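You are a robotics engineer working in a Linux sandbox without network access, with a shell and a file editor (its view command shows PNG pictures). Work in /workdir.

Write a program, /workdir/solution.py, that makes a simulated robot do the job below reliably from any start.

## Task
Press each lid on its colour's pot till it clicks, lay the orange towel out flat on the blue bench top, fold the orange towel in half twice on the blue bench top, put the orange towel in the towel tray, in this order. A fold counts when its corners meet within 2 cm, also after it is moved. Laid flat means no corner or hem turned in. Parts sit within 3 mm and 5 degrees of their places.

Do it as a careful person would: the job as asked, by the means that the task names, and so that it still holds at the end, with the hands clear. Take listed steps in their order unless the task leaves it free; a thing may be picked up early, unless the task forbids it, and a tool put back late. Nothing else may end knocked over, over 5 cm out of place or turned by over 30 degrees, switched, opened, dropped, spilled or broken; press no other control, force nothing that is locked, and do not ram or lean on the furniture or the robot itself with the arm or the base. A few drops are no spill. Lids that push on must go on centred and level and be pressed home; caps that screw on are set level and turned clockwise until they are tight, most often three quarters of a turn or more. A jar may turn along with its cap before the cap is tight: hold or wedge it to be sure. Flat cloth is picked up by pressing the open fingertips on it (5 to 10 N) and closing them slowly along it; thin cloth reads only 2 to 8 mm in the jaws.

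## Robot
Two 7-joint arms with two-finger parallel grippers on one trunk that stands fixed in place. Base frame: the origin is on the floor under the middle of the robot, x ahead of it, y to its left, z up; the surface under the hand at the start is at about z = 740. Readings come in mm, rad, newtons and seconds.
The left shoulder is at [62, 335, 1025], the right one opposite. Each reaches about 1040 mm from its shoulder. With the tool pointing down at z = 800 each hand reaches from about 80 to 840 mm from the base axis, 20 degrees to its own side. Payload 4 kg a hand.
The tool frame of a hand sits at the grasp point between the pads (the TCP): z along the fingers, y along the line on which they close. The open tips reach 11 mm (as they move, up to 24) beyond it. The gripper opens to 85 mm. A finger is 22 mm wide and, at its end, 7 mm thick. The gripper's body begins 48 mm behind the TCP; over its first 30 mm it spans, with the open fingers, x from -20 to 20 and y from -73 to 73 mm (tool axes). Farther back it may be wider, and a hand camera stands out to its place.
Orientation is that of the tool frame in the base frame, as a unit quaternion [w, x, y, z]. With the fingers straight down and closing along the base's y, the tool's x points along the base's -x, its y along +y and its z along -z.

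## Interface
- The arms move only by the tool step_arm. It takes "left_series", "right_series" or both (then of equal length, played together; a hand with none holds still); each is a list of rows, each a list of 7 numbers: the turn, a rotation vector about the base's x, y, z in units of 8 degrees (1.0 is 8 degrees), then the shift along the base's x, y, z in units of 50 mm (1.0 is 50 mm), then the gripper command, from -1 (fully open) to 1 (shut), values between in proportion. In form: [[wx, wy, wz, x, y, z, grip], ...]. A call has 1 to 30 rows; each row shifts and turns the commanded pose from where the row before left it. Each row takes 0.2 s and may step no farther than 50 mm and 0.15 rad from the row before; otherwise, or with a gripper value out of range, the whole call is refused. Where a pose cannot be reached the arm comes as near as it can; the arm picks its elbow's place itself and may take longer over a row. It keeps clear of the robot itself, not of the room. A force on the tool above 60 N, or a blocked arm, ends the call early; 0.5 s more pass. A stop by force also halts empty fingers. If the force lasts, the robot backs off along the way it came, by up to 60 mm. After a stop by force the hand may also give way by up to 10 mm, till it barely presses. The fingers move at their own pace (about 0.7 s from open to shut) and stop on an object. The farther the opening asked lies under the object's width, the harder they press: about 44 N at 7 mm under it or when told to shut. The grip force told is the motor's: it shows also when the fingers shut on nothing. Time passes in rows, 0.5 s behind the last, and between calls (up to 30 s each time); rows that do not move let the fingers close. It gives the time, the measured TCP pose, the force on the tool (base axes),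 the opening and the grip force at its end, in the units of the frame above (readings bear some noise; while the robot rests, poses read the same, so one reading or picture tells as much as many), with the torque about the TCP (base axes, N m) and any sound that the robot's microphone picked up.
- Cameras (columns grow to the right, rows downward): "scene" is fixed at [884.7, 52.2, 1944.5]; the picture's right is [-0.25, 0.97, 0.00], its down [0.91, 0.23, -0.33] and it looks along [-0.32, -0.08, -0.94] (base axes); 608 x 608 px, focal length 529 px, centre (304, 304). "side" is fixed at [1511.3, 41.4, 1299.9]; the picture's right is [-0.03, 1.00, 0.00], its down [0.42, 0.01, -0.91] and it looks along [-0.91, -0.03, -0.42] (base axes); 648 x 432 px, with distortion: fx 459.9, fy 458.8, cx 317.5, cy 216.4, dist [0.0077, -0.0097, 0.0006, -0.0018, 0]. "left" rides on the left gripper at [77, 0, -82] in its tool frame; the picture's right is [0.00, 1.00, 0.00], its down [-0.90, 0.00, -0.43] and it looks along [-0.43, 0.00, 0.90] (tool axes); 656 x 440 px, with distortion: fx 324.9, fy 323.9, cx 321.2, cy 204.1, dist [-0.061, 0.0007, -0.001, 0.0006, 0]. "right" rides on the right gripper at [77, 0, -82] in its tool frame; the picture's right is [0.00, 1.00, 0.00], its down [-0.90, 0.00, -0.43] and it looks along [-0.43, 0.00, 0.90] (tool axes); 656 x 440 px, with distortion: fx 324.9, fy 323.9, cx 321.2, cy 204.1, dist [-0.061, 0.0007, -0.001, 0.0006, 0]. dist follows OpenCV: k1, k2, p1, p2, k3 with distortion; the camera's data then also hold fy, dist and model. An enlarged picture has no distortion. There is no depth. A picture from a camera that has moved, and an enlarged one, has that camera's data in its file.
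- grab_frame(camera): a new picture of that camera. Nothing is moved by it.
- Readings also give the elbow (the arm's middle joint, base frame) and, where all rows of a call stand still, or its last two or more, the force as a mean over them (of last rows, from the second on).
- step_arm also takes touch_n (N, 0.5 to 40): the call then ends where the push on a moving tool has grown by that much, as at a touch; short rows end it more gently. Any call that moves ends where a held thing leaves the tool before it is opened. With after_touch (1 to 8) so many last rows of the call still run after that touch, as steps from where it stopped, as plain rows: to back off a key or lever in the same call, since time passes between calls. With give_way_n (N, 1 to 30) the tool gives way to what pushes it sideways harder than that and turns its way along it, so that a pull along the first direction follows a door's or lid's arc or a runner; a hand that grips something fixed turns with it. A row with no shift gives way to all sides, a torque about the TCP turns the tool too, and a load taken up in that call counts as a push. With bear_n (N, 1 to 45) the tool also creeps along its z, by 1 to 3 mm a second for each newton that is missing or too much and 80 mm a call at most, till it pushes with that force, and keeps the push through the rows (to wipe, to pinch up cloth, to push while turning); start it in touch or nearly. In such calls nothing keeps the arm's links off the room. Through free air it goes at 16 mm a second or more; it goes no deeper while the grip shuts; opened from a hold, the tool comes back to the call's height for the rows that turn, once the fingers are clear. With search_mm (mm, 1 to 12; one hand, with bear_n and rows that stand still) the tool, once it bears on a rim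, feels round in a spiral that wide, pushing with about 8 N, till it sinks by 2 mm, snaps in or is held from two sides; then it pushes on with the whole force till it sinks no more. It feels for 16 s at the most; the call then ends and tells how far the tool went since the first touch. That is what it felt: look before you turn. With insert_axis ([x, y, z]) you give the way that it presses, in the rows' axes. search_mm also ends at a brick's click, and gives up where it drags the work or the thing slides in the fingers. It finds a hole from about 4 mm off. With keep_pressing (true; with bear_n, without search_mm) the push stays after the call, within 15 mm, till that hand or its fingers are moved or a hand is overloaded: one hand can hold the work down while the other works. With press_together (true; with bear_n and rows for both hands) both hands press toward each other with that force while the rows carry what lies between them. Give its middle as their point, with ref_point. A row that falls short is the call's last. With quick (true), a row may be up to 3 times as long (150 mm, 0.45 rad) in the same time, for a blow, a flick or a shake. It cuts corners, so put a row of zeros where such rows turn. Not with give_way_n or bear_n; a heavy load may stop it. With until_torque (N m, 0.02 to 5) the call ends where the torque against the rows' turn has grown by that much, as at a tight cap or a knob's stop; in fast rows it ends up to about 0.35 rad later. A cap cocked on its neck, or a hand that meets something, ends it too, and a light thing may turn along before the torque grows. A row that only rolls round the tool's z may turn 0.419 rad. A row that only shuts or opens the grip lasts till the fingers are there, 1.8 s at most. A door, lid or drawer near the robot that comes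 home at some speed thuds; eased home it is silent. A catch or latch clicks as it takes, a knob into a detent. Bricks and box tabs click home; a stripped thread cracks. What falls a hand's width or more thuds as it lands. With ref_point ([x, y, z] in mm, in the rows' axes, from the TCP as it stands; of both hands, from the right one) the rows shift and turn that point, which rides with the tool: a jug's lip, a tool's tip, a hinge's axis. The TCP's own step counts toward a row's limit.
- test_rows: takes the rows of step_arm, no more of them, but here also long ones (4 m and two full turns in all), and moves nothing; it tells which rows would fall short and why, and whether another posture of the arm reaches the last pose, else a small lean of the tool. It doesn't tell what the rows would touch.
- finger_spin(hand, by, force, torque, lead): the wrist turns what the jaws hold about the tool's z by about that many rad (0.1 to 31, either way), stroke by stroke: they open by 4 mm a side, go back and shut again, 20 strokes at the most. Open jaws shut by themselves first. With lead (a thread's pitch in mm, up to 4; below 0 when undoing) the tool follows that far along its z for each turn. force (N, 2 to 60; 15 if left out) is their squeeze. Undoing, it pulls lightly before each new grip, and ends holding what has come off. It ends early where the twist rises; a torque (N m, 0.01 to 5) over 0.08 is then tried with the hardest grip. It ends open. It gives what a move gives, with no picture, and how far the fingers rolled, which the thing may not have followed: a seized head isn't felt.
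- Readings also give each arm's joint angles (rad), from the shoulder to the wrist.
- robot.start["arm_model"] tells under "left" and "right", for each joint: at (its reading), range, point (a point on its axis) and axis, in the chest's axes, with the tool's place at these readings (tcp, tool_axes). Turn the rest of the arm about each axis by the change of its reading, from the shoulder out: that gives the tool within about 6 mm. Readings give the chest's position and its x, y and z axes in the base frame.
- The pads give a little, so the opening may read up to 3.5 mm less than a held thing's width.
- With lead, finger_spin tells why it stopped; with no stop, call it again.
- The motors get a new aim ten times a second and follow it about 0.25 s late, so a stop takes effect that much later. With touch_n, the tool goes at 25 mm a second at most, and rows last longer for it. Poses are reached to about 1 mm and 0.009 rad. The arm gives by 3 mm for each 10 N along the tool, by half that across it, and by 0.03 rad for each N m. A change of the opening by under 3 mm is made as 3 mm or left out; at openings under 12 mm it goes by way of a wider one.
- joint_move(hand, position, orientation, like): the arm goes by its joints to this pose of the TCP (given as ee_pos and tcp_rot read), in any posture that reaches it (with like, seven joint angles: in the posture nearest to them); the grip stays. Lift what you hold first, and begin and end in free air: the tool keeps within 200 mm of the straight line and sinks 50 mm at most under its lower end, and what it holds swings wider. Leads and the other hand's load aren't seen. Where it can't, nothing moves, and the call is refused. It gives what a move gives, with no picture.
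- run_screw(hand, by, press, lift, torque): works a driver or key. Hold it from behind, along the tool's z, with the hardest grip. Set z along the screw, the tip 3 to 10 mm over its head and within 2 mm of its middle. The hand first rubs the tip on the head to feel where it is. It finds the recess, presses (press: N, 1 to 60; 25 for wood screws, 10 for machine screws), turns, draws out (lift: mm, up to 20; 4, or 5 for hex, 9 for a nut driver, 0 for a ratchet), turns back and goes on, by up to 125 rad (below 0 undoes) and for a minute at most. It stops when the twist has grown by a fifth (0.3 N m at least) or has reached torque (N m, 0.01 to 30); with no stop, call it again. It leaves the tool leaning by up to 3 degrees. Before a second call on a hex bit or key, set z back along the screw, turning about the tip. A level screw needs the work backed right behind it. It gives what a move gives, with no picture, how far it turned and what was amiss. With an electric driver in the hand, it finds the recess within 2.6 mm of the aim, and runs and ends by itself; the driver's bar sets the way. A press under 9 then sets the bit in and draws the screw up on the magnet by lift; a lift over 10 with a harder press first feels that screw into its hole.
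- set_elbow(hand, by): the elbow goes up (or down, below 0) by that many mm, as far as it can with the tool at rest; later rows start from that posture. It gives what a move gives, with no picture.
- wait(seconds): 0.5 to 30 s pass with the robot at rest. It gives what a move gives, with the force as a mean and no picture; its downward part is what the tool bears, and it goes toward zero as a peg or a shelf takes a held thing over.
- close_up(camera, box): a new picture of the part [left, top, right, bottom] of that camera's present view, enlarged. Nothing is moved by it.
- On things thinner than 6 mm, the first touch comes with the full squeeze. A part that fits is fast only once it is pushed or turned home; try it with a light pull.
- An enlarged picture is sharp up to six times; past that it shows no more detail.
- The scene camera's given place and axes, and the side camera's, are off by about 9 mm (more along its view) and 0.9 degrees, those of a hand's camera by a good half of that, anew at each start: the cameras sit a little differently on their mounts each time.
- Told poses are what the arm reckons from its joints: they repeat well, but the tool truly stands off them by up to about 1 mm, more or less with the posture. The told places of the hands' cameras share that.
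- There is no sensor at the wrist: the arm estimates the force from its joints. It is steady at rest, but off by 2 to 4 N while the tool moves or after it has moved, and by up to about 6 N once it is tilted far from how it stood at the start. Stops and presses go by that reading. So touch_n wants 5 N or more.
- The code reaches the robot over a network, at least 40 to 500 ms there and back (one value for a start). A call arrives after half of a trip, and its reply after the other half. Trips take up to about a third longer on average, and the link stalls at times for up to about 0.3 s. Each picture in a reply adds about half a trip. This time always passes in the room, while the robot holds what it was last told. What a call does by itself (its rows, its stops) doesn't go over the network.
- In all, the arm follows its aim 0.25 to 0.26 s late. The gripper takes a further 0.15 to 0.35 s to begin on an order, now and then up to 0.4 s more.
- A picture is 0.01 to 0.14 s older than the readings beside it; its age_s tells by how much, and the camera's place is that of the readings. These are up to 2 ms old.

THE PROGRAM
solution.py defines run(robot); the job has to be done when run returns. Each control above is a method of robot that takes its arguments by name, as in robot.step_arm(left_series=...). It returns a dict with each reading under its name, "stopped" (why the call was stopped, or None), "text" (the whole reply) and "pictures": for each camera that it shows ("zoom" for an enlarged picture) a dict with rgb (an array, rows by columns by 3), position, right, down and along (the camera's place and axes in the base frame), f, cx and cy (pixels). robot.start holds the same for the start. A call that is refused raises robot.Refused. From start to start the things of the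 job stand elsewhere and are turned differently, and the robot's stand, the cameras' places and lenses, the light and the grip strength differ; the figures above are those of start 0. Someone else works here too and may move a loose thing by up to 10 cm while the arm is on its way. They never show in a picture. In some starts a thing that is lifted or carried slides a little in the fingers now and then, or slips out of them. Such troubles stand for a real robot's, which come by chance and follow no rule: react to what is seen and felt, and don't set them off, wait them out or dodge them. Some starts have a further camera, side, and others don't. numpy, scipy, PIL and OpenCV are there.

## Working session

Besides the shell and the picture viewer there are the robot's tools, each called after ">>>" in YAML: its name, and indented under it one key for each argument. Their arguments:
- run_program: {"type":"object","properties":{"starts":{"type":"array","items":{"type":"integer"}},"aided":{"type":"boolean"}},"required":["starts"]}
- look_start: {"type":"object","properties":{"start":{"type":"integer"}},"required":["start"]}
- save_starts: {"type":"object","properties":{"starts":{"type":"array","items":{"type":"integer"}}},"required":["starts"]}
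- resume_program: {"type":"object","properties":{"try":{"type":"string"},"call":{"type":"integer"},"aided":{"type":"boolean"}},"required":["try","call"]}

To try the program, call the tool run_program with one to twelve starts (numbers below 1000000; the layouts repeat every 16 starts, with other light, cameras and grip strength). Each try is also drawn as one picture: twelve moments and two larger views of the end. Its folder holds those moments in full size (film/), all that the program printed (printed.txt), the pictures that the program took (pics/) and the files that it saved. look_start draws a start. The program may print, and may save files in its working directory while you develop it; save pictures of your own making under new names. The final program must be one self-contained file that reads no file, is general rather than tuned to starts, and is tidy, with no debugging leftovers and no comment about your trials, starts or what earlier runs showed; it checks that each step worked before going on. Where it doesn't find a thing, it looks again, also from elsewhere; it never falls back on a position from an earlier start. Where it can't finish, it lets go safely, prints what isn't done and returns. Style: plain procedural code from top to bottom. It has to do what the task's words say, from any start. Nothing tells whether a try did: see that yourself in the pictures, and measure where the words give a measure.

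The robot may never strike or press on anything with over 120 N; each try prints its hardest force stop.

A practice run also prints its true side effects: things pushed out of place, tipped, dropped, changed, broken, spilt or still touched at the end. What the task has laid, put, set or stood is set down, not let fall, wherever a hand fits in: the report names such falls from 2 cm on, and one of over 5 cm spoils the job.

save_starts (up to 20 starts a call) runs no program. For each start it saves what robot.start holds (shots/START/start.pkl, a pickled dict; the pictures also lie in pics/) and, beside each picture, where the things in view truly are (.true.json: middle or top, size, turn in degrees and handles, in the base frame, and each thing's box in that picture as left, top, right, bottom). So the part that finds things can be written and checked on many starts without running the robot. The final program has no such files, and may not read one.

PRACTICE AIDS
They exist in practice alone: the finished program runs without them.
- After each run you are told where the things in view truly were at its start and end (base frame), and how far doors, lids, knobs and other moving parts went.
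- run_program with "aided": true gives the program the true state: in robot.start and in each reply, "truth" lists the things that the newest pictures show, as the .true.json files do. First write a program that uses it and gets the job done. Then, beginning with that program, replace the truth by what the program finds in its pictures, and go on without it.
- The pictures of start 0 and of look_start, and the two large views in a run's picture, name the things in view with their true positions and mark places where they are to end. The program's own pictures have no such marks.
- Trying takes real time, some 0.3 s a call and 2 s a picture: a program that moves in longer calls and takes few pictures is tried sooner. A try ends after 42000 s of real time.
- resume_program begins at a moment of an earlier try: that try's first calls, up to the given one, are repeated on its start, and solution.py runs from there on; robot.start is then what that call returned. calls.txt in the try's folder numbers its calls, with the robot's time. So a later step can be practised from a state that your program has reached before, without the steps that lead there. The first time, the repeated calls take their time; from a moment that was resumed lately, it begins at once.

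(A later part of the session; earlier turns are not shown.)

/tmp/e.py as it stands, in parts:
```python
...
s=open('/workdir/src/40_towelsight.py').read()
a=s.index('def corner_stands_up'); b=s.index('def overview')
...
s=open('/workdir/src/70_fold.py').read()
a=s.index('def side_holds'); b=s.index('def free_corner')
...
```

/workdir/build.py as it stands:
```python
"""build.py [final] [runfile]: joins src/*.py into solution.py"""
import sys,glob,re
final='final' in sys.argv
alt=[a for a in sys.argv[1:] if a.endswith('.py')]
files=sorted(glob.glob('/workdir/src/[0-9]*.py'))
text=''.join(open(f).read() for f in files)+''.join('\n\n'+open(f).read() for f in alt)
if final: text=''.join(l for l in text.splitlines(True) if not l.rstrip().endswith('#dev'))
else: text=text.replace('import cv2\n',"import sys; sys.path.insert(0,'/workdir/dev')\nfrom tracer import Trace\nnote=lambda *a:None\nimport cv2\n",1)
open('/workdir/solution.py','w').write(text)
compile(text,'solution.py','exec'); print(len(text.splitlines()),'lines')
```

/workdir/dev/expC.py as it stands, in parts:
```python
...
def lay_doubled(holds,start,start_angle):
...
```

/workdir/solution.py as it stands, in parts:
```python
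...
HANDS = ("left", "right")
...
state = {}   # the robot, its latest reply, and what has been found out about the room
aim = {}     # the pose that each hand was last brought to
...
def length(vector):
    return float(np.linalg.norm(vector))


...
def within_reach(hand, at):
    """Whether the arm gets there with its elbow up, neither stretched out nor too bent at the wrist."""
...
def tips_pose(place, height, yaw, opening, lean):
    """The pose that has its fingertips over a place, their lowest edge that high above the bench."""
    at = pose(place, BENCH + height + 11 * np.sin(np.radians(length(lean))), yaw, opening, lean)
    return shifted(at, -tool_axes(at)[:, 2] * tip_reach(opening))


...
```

```bash
cd /workdir && ls runs | tail -2 && python3 build.py dev/expC.py && cat > dev/dry3.py <<'E'
"""crash and reach check of lay_doubled with a robot that does as told"""
import sys,traceback,types; sys.path[:0]=['/workdir/dev','/workdir']
import solution as s
from solution import *
def fake_move(*legs,step=45,**o):
    n=0
    for leg in legs:
        n+=max([leg.get('rows',1)]+[int(np.ceil(length(leg[h][:3]-aim[h][:3])/leg.get('step',step))) for h in HANDS if h in leg])
        for h in HANDS:
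            if h in leg: aim[h]=leg[h].copy(); assert aim[h].shape==(7,) and np.isfinite(aim[h]).all(); (within_reach(h,aim[h]) or print('   far',h,np.round(aim[h])))
    state['reply']['time']+=1+0.2*n
    return True
s._move=fake_move; s.thickness=lambda h:4.5; s.reading=lambda h,n:30; s.report=lambda t:0
s.note=lambda *a: a[0]=='Z' and a[2]=='laid' and print(round(state['reply']['time']),a[1],[np.round(aim[h][:6]).tolist() for h in HANDS]) 
s.free_corner=lambda c,a:(c,a); s.overview=lambda *a:0; s.corners_meet=lambda p:0
for near,middle in ((371.,-198.),(219.,6.)):
    x=max(232,560-near)+near-213
    state.update({'half width':222},near=near,middle=middle,twist={'left':0,'right':-90},reply={'time':250},deadline=300,robot=types.SimpleNamespace(start={'pictures':{'scene':{'position':[884.7,0,0]}}}),
      own=np.array([[x+30,middle-37,0.]]*4),names=dict(T=0,B=1,t=2,b=3))
    holds={'right':np.array([14.,43]),'left':np.array([195.,26])}
    aim['right']=tips_pose([x+14,middle-104],32,180,0,(0,0)); aim['left']=tips_pose([x+195,middle-121],32,98,0,(0,0))
    state['twist']={'right':0-180,'left':180-98}
    try: s.lay_doubled(holds,np.array([x,middle-147]),0)
    except Trouble as e: print(e,state['reply']['time'])
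E
python3 dev/dry3.py
```

```text
117_start210
117_start211
1830 lines
258 base [[584.0, -126.0, 937.0, 3.0, -3.0, 98.0], [398.0, -109.0, 938.0, 14.0, -1.0, 180.0]]
269 long [[585.0, -19.0, 824.0, -0.0, 0.0, 98.0], [400.0, -2.0, 826.0, 10.0, -1.0, 180.0]]
281 xplus [[650.0, -123.0, 938.0, 11.0, -9.0, 98.0], [465.0, -109.0, 938.0, 22.0, -2.0, 180.0]]
287 fast [[584.0, -126.0, 937.0, 3.0, -3.0, 98.0], [398.0, -109.0, 938.0, 14.0, -1.0, 180.0]]
296 base [[584.0, -126.0, 937.0, 3.0, -3.0, 98.0], [398.0, -109.0, 938.0, 14.0, -1.0, 180.0]]
304 Lhigh [[579.0, -125.0, 965.0, 4.0, -4.0, 98.0], [397.0, -109.0, 926.0, 16.0, -2.0, 180.0]]
312 slack [[566.0, -126.0, 936.0, 1.0, -1.0, 98.0], [397.0, -109.0, 938.0, 16.0, -2.0, 180.0]]
319 steep [[584.0, -126.0, 937.0, 3.0, -3.0, 98.0], [398.0, -109.0, 938.0, 14.0, -1.0, 180.0]]
327 hemlead [[576.0, -150.0, 937.0, 5.0, -5.0, 98.0], [398.0, -83.0, 938.0, 15.0, -6.0, 180.0]]
335 taut [[589.0, -125.0, 937.0, 4.0, -4.0, 98.0], [398.0, -109.0, 938.0, 14.0, -1.0, 180.0]]
344 light [[584.0, -126.0, 937.0, 3.0, -3.0, 98.0], [398.0, -109.0, 938.0, 14.0, -1.0, 180.0]]
352 creaselead [[577.0, -101.0, 936.0, 1.0, -1.0, 98.0], [399.0, -136.0, 938.0, 12.0, 2.0, 180.0]]
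361 Rhigh [[580.0, -126.0, 926.0, 3.0, -3.0, 98.0], [398.0, -109.0, 962.0, 14.0, -1.0, 180.0]]
370 mid [[585.0, -74.0, 894.0, -0.0, 0.0, 98.0], [400.0, -57.0, 896.0, 10.0, -1.0, 180.0]]
382 xminus [[555.0, -127.0, 936.0, -0.0, 0.0, 98.0], [370.0, -110.0, 938.0, 10.0, -1.0, 180.0]]
390 base [[584.0, -126.0, 937.0, 3.0, -3.0, 98.0], [398.0, -109.0, 938.0, 14.0, -1.0, 180.0]]
400 long [[585.0, -19.0, 824.0, -0.0, 0.0, 98.0], [400.0, -2.0, 826.0, 10.0, -1.0, 180.0]]
414 mid [[585.0, -74.0, 894.0, -0.0, 0.0, 98.0], [400.0, -57.0, 896.0, 10.0, -1.0, 180.0]]
425 base [[584.0, -126.0, 937.0, 3.0, -3.0, 98.0], [398.0, -109.0, 938.0, 14.0, -1.0, 180.0]]
435 long [[585.0, -19.0, 824.0, -0.0, 0.0, 98.0], [400.0, -2.0, 826.0, 10.0, -1.0, 180.0]]
done 451.20000000000056
258 base [[542.0, 77.0, 936.0, -0.0, 0.0, 98.0], [357.0, 94.0, 938.0, 10.0, -1.0, 180.0]]
269 long [[542.0, 185.0, 824.0, -0.0, 0.0, 98.0], [357.0, 202.0, 826.0, 10.0, -1.0, 180.0]]
281 xplus [[612.0, 77.0, 936.0, -0.0, 0.0, 98.0], [427.0, 94.0, 938.0, 10.0, -1.0, 180.0]]
287 fast [[542.0, 77.0, 936.0, -0.0, 0.0, 98.0], [357.0, 94.0, 938.0, 10.0, -1.0, 180.0]]
296 base [[542.0, 77.0, 936.0, -0.0, 0.0, 98.0], [357.0, 94.0, 938.0, 10.0, -1.0, 180.0]]
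304 Lhigh [[538.0, 77.0, 964.0, -0.0, 0.0, 98.0], [356.0, 94.0, 926.0, 12.0, -1.0, 180.0]]
312 slack [[524.0, 77.0, 936.0, -0.0, 0.0, 98.0], [355.0, 95.0, 938.0, 14.0, -1.0, 180.0]]
319 steep [[542.0, 77.0, 936.0, -0.0, 0.0, 98.0], [357.0, 94.0, 938.0, 10.0, -1.0, 180.0]]
327 hemlead [[535.0, 52.0, 936.0, -1.0, 0.0, 98.0], [357.0, 120.0, 938.0, 9.0, -4.0, 180.0]]
336 taut [[548.0, 77.0, 936.0, -0.0, 0.0, 98.0], [357.0, 94.0, 938.0, 10.0, -1.0, 180.0]]
344 light [[542.0, 77.0, 936.0, -0.0, 0.0, 98.0], [357.0, 94.0, 938.0, 10.0, -1.0, 180.0]]
353 creaselead [[535.0, 102.0, 936.0, -0.0, -0.0, 98.0], [356.0, 68.0, 938.0, 12.0, 2.0, 180.0]]
361 Rhigh [[539.0, 77.0, 925.0, -0.0, 0.0, 98.0], [356.0, 94.0, 962.0, 12.0, -1.0, 180.0]]
370 mid [[542.0, 130.0, 894.0, -0.0, 0.0, 98.0], [357.0, 147.0, 896.0, 10.0, -1.0, 180.0]]
382 xminus [[512.0, 77.0, 936.0, -0.0, 0.0, 98.0], [327.0, 94.0, 938.0, 10.0, -1.0, 180.0]]
390 base [[542.0, 77.0, 936.0, -0.0, 0.0, 98.0], [357.0, 94.0, 938.0, 10.0, -1.0, 180.0]]
401 long [[542.0, 185.0, 824.0, -0.0, 0.0, 98.0], [357.0, 202.0, 826.0, 10.0, -1.0, 180.0]]
414 mid [[542.0, 130.0, 894.0, -0.0, 0.0, 98.0], [357.0, 147.0, 896.0, 10.0, -1.0, 180.0]]
425 base [[542.0, 77.0, 936.0, -0.0, 0.0, 98.0], [357.0, 94.0, 938.0, 10.0, -1.0, 180.0]]
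436 long [[542.0, 185.0, 824.0, -0.0, 0.0, 98.0], [357.0, 202.0, 826.0, 10.0, -1.0, 180.0]]
done 451.40000000000055
```

>>> run_program:
  starts: [224,225,226,227,229,231,232,233,234,236,238,239]
  aided: true

```text
start 224: the program ran to its end; ended at 791 s after 350 calls; force stops 0; side effects: none; picture: runs/118_start224/film.png
truly, at the start (base frame, mm): red pot lid middle [600.0, -494.0, 746.0], turned -144.0 degrees; yellow pot lid middle [489.0, -548.0, 746.0], turned -126.0 degrees; green pot lid middle [332.0, -488.0, 746.0], turned 11.0 degrees; purple pot lid middle [434.0, -651.0, 746.0], turned 5.0 degrees; orange towel middle [563.0, -28.0, 757.0], its own corners [[536.0, -58.0, 741.0], [634.0, -135.0, 743.0], [642.0, -43.0, 741.0], [527.0, 131.0, 741.0]], 31% lying open; blue bench top top [680.0, -100.0, 740.0], turned -90.0 degrees; tray top [636.0, 304.0, 744.0], turned -97.0 degrees; towel tray middle [636.0, 304.0, 757.0], turned -97.0 degrees
truly, at the end (base frame, mm): red pot lid middle [406.0, -400.0, 783.0], turned -129.0 degrees; yellow pot lid middle [482.0, -400.0, 783.0], turned -110.0 degrees; green pot lid middle [558.0, -400.0, 783.0], turned 32.0 degrees; purple pot lid middle [634.0, -400.0, 783.0], turned 39.0 degrees; orange towel middle [482.0, -45.0, 745.0], its own corners [[407.0, -139.0, 742.0], [410.0, -144.0, 741.0], [382.0, -124.0, 741.0], [404.0, -144.0, 742.0]], 27% lying open; blue bench top top [680.0, -100.0, 740.0], turned -90.0 degrees; tray top [636.0, 304.0, 744.0], turned -97.0 degrees; towel tray middle [636.0, 304.0, 757.0], turned -97.0 degrees
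  155 s  The red lid has clicked onto its pot.
  227 s  The yellow lid has clicked onto its pot.
  262 s  The green lid has clicked onto its pot.
  303 s  The purple lid has clicked onto its pot.
  527 s  The towel lies flat.
  786 s  Stopped, as done. Not done: spreading and folding the towel and putting it in the tray

start 225: the program ran to its end; ended at 688 s after 354 calls; force stops 0; side effects: none; picture: runs/118_start225/film.png
truly, at the start (base frame, mm): red pot lid middle [498.0, -451.0, 746.0], turned -143.0 degrees; yellow pot lid middle [761.0, -437.0, 746.0], turned 164.0 degrees; green pot lid middle [372.0, -310.0, 746.0], turned 126.0 degrees; purple pot lid middle [460.0, -354.0, 746.0], turned -104.0 degrees; orange towel middle [543.0, 25.0, 758.0], its own corners [[528.0, -24.0, 741.0], [603.0, -65.0, 762.0], [643.0, 60.0, 741.0], [446.0, 154.0, 741.0]], 26% lying open; blue bench top top [680.0, 50.0, 740.0], turned -90.0 degrees; tray top [537.0, 434.0, 744.0], turned -109.0 degrees; towel tray middle [537.0, 434.0, 757.0], turned -109.0 degrees
truly, at the end (base frame, mm): red pot lid middle [406.0, -250.0, 783.0], turned -115.0 degrees; yellow pot lid middle [482.0, -250.0, 783.0], turned -175.0 degrees; green pot lid middle [558.0, -250.0, 783.0], turned 131.0 degrees; purple pot lid middle [634.0, -250.0, 783.0], turned -93.0 degrees; orange towel middle [531.0, 84.0, 749.0], its own corners [[436.0, 9.0, 741.0], [432.0, 14.0, 741.0], [411.0, 43.0, 742.0], [437.0, 5.0, 742.0]], 26% lying open; blue bench top top [680.0, 50.0, 740.0], turned -90.0 degrees; tray top [537.0, 434.0, 744.0], turned -109.0 degrees; towel tray middle [537.0, 434.0, 757.0], turned -109.0 degrees
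  123 s  The red lid has clicked onto its pot.
  154 s  The yellow lid has clicked onto its pot.
  184 s  The green lid has clicked onto its pot.
  214 s  The purple lid has clicked onto its pot.
  397 s  The towel lies flat.
  683 s  Stopped, as done. Not done: spreading and folding the towel and putting it in the tray

start 226: the program ran to its end; ended at 239 s after 137 calls; force stops 0; side effects: none; picture: runs/118_start226/film.png
truly, at the start (base frame, mm): red pot lid middle [431.0, -436.0, 746.0], turned 5.0 degrees; yellow pot lid middle [819.0, -180.0, 746.0], turned 13.0 degrees; green pot lid middle [610.0, -366.0, 746.0], turned -86.0 degrees; purple pot lid middle [599.0, -488.0, 746.0], turned 81.0 degrees; orange towel middle [607.0, 52.0, 758.0], its own corners [[592.0, 24.0, 741.0], [704.0, -25.0, 754.0], [681.0, 61.0, 744.0], [508.0, 205.0, 741.0]], 30% lying open; blue bench top top [680.0, 50.0, 740.0], turned -90.0 degrees; tray top [601.0, 435.0, 744.0], turned -78.0 degrees
truly, at the end (base frame, mm): red pot lid middle [406.0, -250.0, 783.0], turned 34.0 degrees; yellow pot lid middle [819.0, -180.0, 746.0], turned 13.0 degrees; green pot lid middle [610.0, -366.0, 746.0], turned -86.0 degrees; purple pot lid middle [599.0, -488.0, 746.0], turned 81.0 degrees; orange towel middle [607.0, 52.0, 758.0], its own corners [[592.0, 24.0, 741.0], [704.0, -25.0, 754.0], [681.0, 61.0, 744.0], [508.0, 205.0, 741.0]], 30% lying open; blue bench top top [680.0, 50.0, 740.0], turned -90.0 degrees; tray top [601.0, 435.0, 744.0], turned -78.0 degrees; towel tray middle [601.0, 435.0, 757.0], turned -78.0 degrees
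  148 s  The red lid has clicked onto its pot.
  234 s  Stopped, as the yellow lid was not found. Not done: pressing all lids on; spreading and folding the towel and putting it in the tray

start 227: the program ran to its end; ended at 738 s after 346 calls; force stops 0; side effects: none; picture: runs/118_start227/film.png
truly, at the start (base frame, mm): red pot lid middle [631.0, -178.0, 746.0], turned 45.0 degrees; yellow pot lid middle [507.0, -486.0, 746.0], turned -10.0 degrees; green pot lid middle [360.0, -393.0, 746.0], turned 75.0 degrees; purple pot lid middle [351.0, -485.0, 746.0], turned -122.0 degrees; orange towel middle [548.0, 20.0, 758.0], its own corners [[542.0, 2.0, 741.0], [555.0, -84.0, 748.0], [647.0, -23.0, 767.0], [589.0, 148.0, 741.0]], 25% lying open; blue bench top top [580.0, 50.0, 740.0], turned -90.0 degrees; tray top [439.0, 381.0, 744.0], turned -79.0 degrees; towel tray middle [439.0, 381.0, 757.0], turned -79.0 degrees
truly, at the end (base frame, mm): red pot lid middle [306.0, -250.0, 783.0], turned 49.0 degrees; yellow pot lid middle [382.0, -250.0, 783.0], turned 23.0 degrees; green pot lid middle [458.0, -250.0, 783.0], turned 98.0 degrees; purple pot lid middle [534.0, -250.0, 783.0], turned -84.0 degrees; orange towel middle [518.0, 74.0, 747.0], its own corners [[421.0, 14.0, 743.0], [418.0, 3.0, 741.0], [399.0, 30.0, 741.0], [424.0, 10.0, 743.0]], 27% lying open; blue bench top top [580.0, 50.0, 740.0], turned -90.0 degrees; tray top [439.0, 381.0, 744.0], turned -79.0 degrees; towel tray middle [439.0, 381.0, 757.0], turned -79.0 degrees
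  150 s  The red lid has clicked onto its pot.
  185 s  The yellow lid has clicked onto its pot.
  220 s  The green lid has clicked onto its pot.
  253 s  The purple lid has clicked onto its pot.
  454 s  The towel lies flat.
  733 s  Stopped, as done. Not done: spreading and folding the towel and putting it in the tray

start 229: the program ran to its end; ended at 786 s after 366 calls; force stops 0; side effects: none; picture: runs/118_start229/film.png
truly, at the start (base frame, mm): red pot lid middle [565.0, -431.0, 746.0], turned -174.0 degrees; yellow pot lid middle [342.0, -514.0, 746.0], turned -98.0 degrees; green pot lid middle [631.0, -531.0, 746.0], turned -125.0 degrees; purple pot lid middle [439.0, -500.0, 746.0], turned -137.0 degrees; orange towel middle [502.0, -14.0, 757.0], its own corners [[492.0, -43.0, 741.0], [533.0, -120.0, 751.0], [621.0, -6.0, 741.0], [462.0, 133.0, 741.0]], 28% lying open; blue bench top top [630.0, -50.0, 740.0], turned -90.0 degrees; tray top [523.0, 333.0, 744.0], turned -70.0 degrees; towel tray middle [523.0, 333.0, 757.0], turned -70.0 degrees
truly, at the end (base frame, mm): red pot lid middle [356.0, -350.0, 783.0], turned -166.0 degrees; yellow pot lid middle [432.0, -350.0, 783.0], turned 6.0 degrees; green pot lid middle [508.0, -350.0, 783.0], turned -107.0 degrees; purple pot lid middle [584.0, -350.0, 783.0], turned -115.0 degrees; orange towel middle [491.0, -35.0, 745.0], its own corners [[397.0, -108.0, 743.0], [394.0, -108.0, 741.0], [376.0, -84.0, 741.0], [392.0, -112.0, 742.0]], 27% lying open; blue bench top top [630.0, -50.0, 740.0], turned -90.0 degrees; tray top [523.0, 333.0, 744.0], turned -70.0 degrees; towel tray middle [523.0, 333.0, 757.0], turned -70.0 degrees
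  133 s  The red lid has clicked onto its pot.
  233 s  The yellow lid has clicked onto its pot.
  271 s  The green lid has clicked onto its pot.
  303 s  The purple lid has clicked onto its pot.
  503 s  The towel lies flat.
  780 s  Stopped, as done. Not done: spreading and folding the towel and putting it in the tray

start 231: the program ran to its end; ended at 708 s after 382 calls; force stops 0; side effects: none; picture: runs/118_start231/film.png
truly, at the start (base frame, mm): red pot lid middle [575.0, -395.0, 746.0], turned -95.0 degrees; yellow pot lid middle [826.0, -334.0, 746.0], turned -10.0 degrees; green pot lid middle [630.0, -537.0, 746.0], turned 75.0 degrees; purple pot lid middle [419.0, -382.0, 746.0], turned 176.0 degrees; orange towel middle [576.0, 68.0, 756.0], its own corners [[563.0, 50.0, 741.0], [583.0, -34.0, 753.0], [650.0, 58.0, 741.0], [552.0, 213.0, 741.0]], 28% lying open; blue bench top top [680.0, 0.0, 740.0], turned -90.0 degrees; tray top [626.0, 357.0, 744.0], turned -102.0 degrees; towel tray middle [626.0, 357.0, 757.0], turned -102.0 degrees
truly, at the end (base frame, mm): red pot lid middle [406.0, -300.0, 783.0], turned -83.0 degrees; yellow pot lid middle [482.0, -300.0, 783.0], turned -6.0 degrees; green pot lid middle [558.0, -300.0, 783.0], turned 96.0 degrees; purple pot lid middle [634.0, -300.0, 783.0], turned -173.0 degrees; orange towel middle [491.0, 9.0, 745.0], its own corners [[392.0, -42.0, 744.0], [391.0, -64.0, 742.0], [374.0, -33.0, 744.0], [391.0, -61.0, 744.0]], 26% lying open; blue bench top top [680.0, 0.0, 740.0], turned -90.0 degrees; tray top [626.0, 357.0, 744.0], turned -102.0 degrees; towel tray middle [626.0, 357.0, 757.0], turned -102.0 degrees
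  115 s  The red lid has clicked onto its pot.
  144 s  The yellow lid has clicked onto its pot.
  195 s  The green lid has clicked onto its pot.
  234 s  The purple lid has clicked onto its pot.
  401 s  The towel lies flat.
  704 s  Stopped, as done. Not done: spreading and folding the towel and putting it in the tray

start 232: the program ran to its end; ended at 721 s after 349 calls; force stops 0; side effects: none; picture: runs/118_start232/film.png
truly, at the start (base frame, mm): red pot lid middle [741.0, -435.0, 746.0], turned 127.0 degrees; yellow pot lid middle [644.0, -541.0, 746.0], turned 89.0 degrees; green pot lid middle [291.0, -541.0, 746.0], turned 87.0 degrees; purple pot lid middle [446.0, -523.0, 746.0], turned 172.0 degrees; orange towel middle [520.0, -44.0, 757.0], its own corners [[506.0, -64.0, 741.0], [517.0, -148.0, 755.0], [611.0, -63.0, 741.0], [531.0, 110.0, 741.0]], 26% lying open; blue bench top top [580.0, -100.0, 740.0], turned -90.0 degrees; tray top [529.0, 254.0, 744.0], turned -66.0 degrees; towel tray middle [529.0, 254.0, 757.0], turned -66.0 degrees
truly, at the end (base frame, mm): red pot lid middle [306.0, -400.0, 783.0], turned 128.0 degrees; yellow pot lid middle [382.0, -400.0, 783.0], turned 97.0 degrees; green pot lid middle [458.0, -400.0, 783.0], turned 119.0 degrees; purple pot lid middle [534.0, -400.0, 783.0], turned -167.0 degrees; orange towel middle [510.0, -86.0, 745.0], its own corners [[410.0, -152.0, 743.0], [410.0, -156.0, 741.0], [395.0, -127.0, 750.0], [407.0, -157.0, 743.0]], 26% lying open; blue bench top top [580.0, -100.0, 740.0], turned -90.0 degrees; tray top [529.0, 254.0, 744.0], turned -66.0 degrees; towel tray middle [529.0, 254.0, 757.0], turned -66.0 degrees
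  126 s  The red lid has clicked onto its pot.
  158 s  The yellow lid has clicked onto its pot.
  206 s  The green lid has clicked onto its pot.
  236 s  The purple lid has clicked onto its pot.
  442 s  The towel lies flat.
  715 s  Stopped, as done. Not done: spreading and folding the towel and putting it in the tray

start 233: the program ran to its end; ended at 695 s after 374 calls; force stops 0; side effects: none; picture: runs/118_start233/film.png
truly, at the start (base frame, mm): red pot lid middle [569.0, -550.0, 746.0], turned 15.0 degrees; yellow pot lid middle [754.0, -382.0, 746.0], turned 174.0 degrees; green pot lid middle [707.0, -514.0, 746.0], turned -136.0 degrees; purple pot lid middle [472.0, -515.0, 746.0], turned 153.0 degrees; orange towel middle [623.0, -16.0, 758.0], its own corners [[634.0, -37.0, 741.0], [691.0, -107.0, 758.0], [699.0, -28.0, 741.0], [551.0, 97.0, 741.0]], 29% lying open; blue bench top top [680.0, -100.0, 740.0], turned -90.0 degrees; tray top [592.0, 329.0, 744.0], turned -95.0 degrees; towel tray middle [592.0, 329.0, 757.0], turned -95.0 degrees
truly, at the end (base frame, mm): red pot lid middle [406.0, -400.0, 783.0], turned 36.0 degrees; yellow pot lid middle [482.0, -400.0, 783.0], turned 169.0 degrees; green pot lid middle [558.0, -400.0, 783.0], turned -128.0 degrees; purple pot lid middle [634.0, -400.0, 783.0], turned 170.0 degrees; orange towel middle [525.0, -18.0, 745.0], its own corners [[420.0, -88.0, 742.0], [422.0, -88.0, 741.0], [414.0, -60.0, 742.0], [420.0, -86.0, 745.0]], 26% lying open; blue bench top top [680.0, -100.0, 740.0], turned -90.0 degrees; tray top [592.0, 329.0, 744.0], turned -95.0 degrees; towel tray middle [592.0, 329.0, 757.0], turned -95.0 degrees
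  110 s  The red lid has clicked onto its pot.
  165 s  The yellow lid has clicked onto its pot.
  194 s  The green lid has clicked onto its pot.
  220 s  The purple lid has clicked onto its pot.
  398 s  The towel lies flat.
  690 s  Stopped, as done. Not done: spreading and folding the towel and putting it in the tray

start 234: the program ran to its end; ended at 621 s after 296 calls; force stops 0; side effects: none; picture: runs/118_start234/film.png
truly, at the start (base frame, mm): red pot lid middle [669.0, -519.0, 746.0], turned -130.0 degrees; yellow pot lid middle [880.0, -292.0, 746.0], turned 36.0 degrees; green pot lid middle [555.0, -595.0, 746.0], turned -128.0 degrees; purple pot lid middle [539.0, -485.0, 746.0], turned 51.0 degrees; orange towel middle [585.0, -89.0, 757.0], its own corners [[602.0, -108.0, 741.0], [660.0, -169.0, 758.0], [666.0, -43.0, 741.0], [489.0, 6.0, 741.0]], 28% lying open; blue bench top top [730.0, -50.0, 740.0], turned -90.0 degrees; tray top [673.0, 253.0, 744.0], turned -90.0 degrees; towel tray middle [673.0, 253.0, 757.0], turned -90.0 degrees
truly, at the end (base frame, mm): red pot lid middle [456.0, -350.0, 783.0], turned -115.0 degrees; yellow pot lid middle [532.0, -350.0, 783.0], turned 30.0 degrees; green pot lid middle [608.0, -350.0, 783.0], turned -101.0 degrees; purple pot lid middle [684.0, -350.0, 783.0], turned 68.0 degrees; orange towel middle [609.0, -105.0, 741.0], its own corners [[394.0, -261.0, 741.0], [390.0, 35.0, 742.0], [823.0, 44.0, 748.0], [819.0, -227.0, 761.0]], 98% lying open; blue bench top top [730.0, -50.0, 740.0], turned -90.0 degrees; tray top [673.0, 253.0, 744.0], turned -90.0 degrees
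  133 s  The red lid has clicked onto its pot.
  202 s  The yellow lid has clicked onto its pot.
  238 s  The green lid has clicked onto its pot.
  282 s  The purple lid has clicked onto its pot.
  601 s  The towel lies flat.
  611 s  Stopped, as hard stop. Not done: spreading and folding the towel and putting it in the tray

start 236: the program ran to its end; ended at 368 s after 228 calls; force stops 0; side effects: none; picture: runs/118_start236/film.png
truly, at the start (base frame, mm): red pot lid middle [489.0, -456.0, 746.0], turned -20.0 degrees; yellow pot lid middle [777.0, -409.0, 746.0], turned 74.0 degrees; green pot lid middle [696.0, -499.0, 746.0], turned 34.0 degrees; purple pot lid middle [593.0, -612.0, 746.0], turned -123.0 degrees; orange towel middle [624.0, -56.0, 758.0], its own corners [[622.0, -83.0, 741.0], [691.0, -140.0, 758.0], [723.0, -34.0, 741.0], [560.0, 68.0, 741.0]], 24% lying open; blue bench top top [730.0, -50.0, 740.0], turned -90.0 degrees; tray top [666.0, 261.0, 744.0], turned -96.0 degrees; towel tray middle [666.0, 261.0, 757.0], turned -96.0 degrees
truly, at the end (base frame, mm): red pot lid middle [489.0, -456.0, 746.0], turned -20.0 degrees; yellow pot lid middle [777.0, -409.0, 746.0], turned 74.0 degrees; green pot lid middle [696.0, -499.0, 746.0], turned 34.0 degrees; purple pot lid middle [593.0, -612.0, 746.0], turned -123.0 degrees; orange towel middle [624.0, -56.0, 758.0], its own corners [[622.0, -83.0, 741.0], [691.0, -140.0, 758.0], [723.0, -34.0, 741.0], [560.0, 68.0, 741.0]], 24% lying open; blue bench top top [730.0, -50.0, 740.0], turned -90.0 degrees; tray top [666.0, 261.0, 744.0], turned -96.0 degrees
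  365 s  Stopped, as the red lid did not click onto its pot. Not done: pressing all lids on; spreading and folding the towel and putting it in the tray

start 238: the program ran to its end; ended at 757 s after 316 calls; force stops 0; side effects: none; picture: runs/118_start238/film.png
truly, at the start (base frame, mm): red pot lid middle [565.0, -521.0, 746.0], turned -173.0 degrees; yellow pot lid middle [398.0, -493.0, 746.0], turned -15.0 degrees; green pot lid middle [355.0, -614.0, 746.0], turned 155.0 degrees; purple pot lid middle [645.0, -571.0, 746.0], turned 146.0 degrees; orange towel middle [525.0, -91.0, 759.0], its own corners [[505.0, -131.0, 741.0], [623.0, -162.0, 741.0], [588.0, -89.0, 741.0], [483.0, 75.0, 741.0]], 29% lying open; blue bench top top [630.0, -100.0, 740.0], turned -90.0 degrees; tray top [574.0, 279.0, 744.0], turned -103.0 degrees; towel tray middle [574.0, 279.0, 757.0], turned -103.0 degrees
truly, at the end (base frame, mm): red pot lid middle [356.0, -400.0, 783.0], turned -165.0 degrees; yellow pot lid middle [432.0, -400.0, 783.0], turned 0.0 degrees; green pot lid middle [508.0, -400.0, 783.0], turned -169.0 degrees; purple pot lid middle [584.0, -400.0, 783.0], turned 162.0 degrees; orange towel middle [476.0, -38.0, 745.0], its own corners [[396.0, -125.0, 741.0], [398.0, -138.0, 753.0], [395.0, -109.0, 744.0], [403.0, -134.0, 741.0]], 26% lying open; blue bench top top [630.0, -100.0, 740.0], turned -90.0 degrees; tray top [574.0, 279.0, 744.0], turned -103.0 degrees; towel tray middle [574.0, 279.0, 757.0], turned -103.0 degrees
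  136 s  The red lid has clicked onto its pot.
  186 s  The yellow lid has clicked onto its pot.
  225 s  The green lid has clicked onto its pot.
  265 s  The purple lid has clicked onto its pot.
  496 s  The towel lies flat.
  750 s  Stopped, as done. Not done: spreading and folding the towel and putting it in the tray

start 239: the program ran to its end; ended at 663 s after 353 calls; force stops 0; side effects: none; picture: runs/118_start239/film.png
truly, at the start (base frame, mm): red pot lid middle [550.0, -444.0, 746.0], turned 176.0 degrees; yellow pot lid middle [780.0, -360.0, 746.0], turned -9.0 degrees; green pot lid middle [621.0, -565.0, 746.0], turned 50.0 degrees; purple pot lid middle [449.0, -507.0, 746.0], turned -26.0 degrees; orange towel middle [552.0, -63.0, 760.0], its own corners [[544.0, -91.0, 741.0], [605.0, -151.0, 746.0], [630.0, -51.0, 741.0], [457.0, 72.0, 741.0]], 28% lying open; blue bench top top [680.0, -50.0, 740.0], turned -90.0 degrees; tray top [598.0, 358.0, 744.0], turned -63.0 degrees; towel tray middle [598.0, 358.0, 757.0], turned -63.0 degrees
truly, at the end (base frame, mm): red pot lid middle [406.0, -350.0, 783.0], turned -174.0 degrees; yellow pot lid middle [482.0, -350.0, 783.0], turned -7.0 degrees; green pot lid middle [558.0, -350.0, 783.0], turned 70.0 degrees; purple pot lid middle [634.0, -350.0, 783.0], turned -3.0 degrees; orange towel middle [494.0, -1.0, 745.0], its own corners [[398.0, -72.0, 741.0], [392.0, -67.0, 744.0], [391.0, -64.0, 741.0], [393.0, -71.0, 746.0]], 26% lying open; blue bench top top [680.0, -50.0, 740.0], turned -90.0 degrees; tray top [598.0, 358.0, 744.0], turned -63.0 degrees; towel tray middle [598.0, 358.0, 757.0], turned -63.0 degrees
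  102 s  The red lid has clicked onto its pot.
  136 s  The yellow lid has clicked onto its pot.
  163 s  The green lid has clicked onto its pot.
  193 s  The purple lid has clicked onto its pot.
  370 s  The towel lies flat.
  658 s  Stopped, as done. Not done: spreading and folding the towel and putting it in the tray
```

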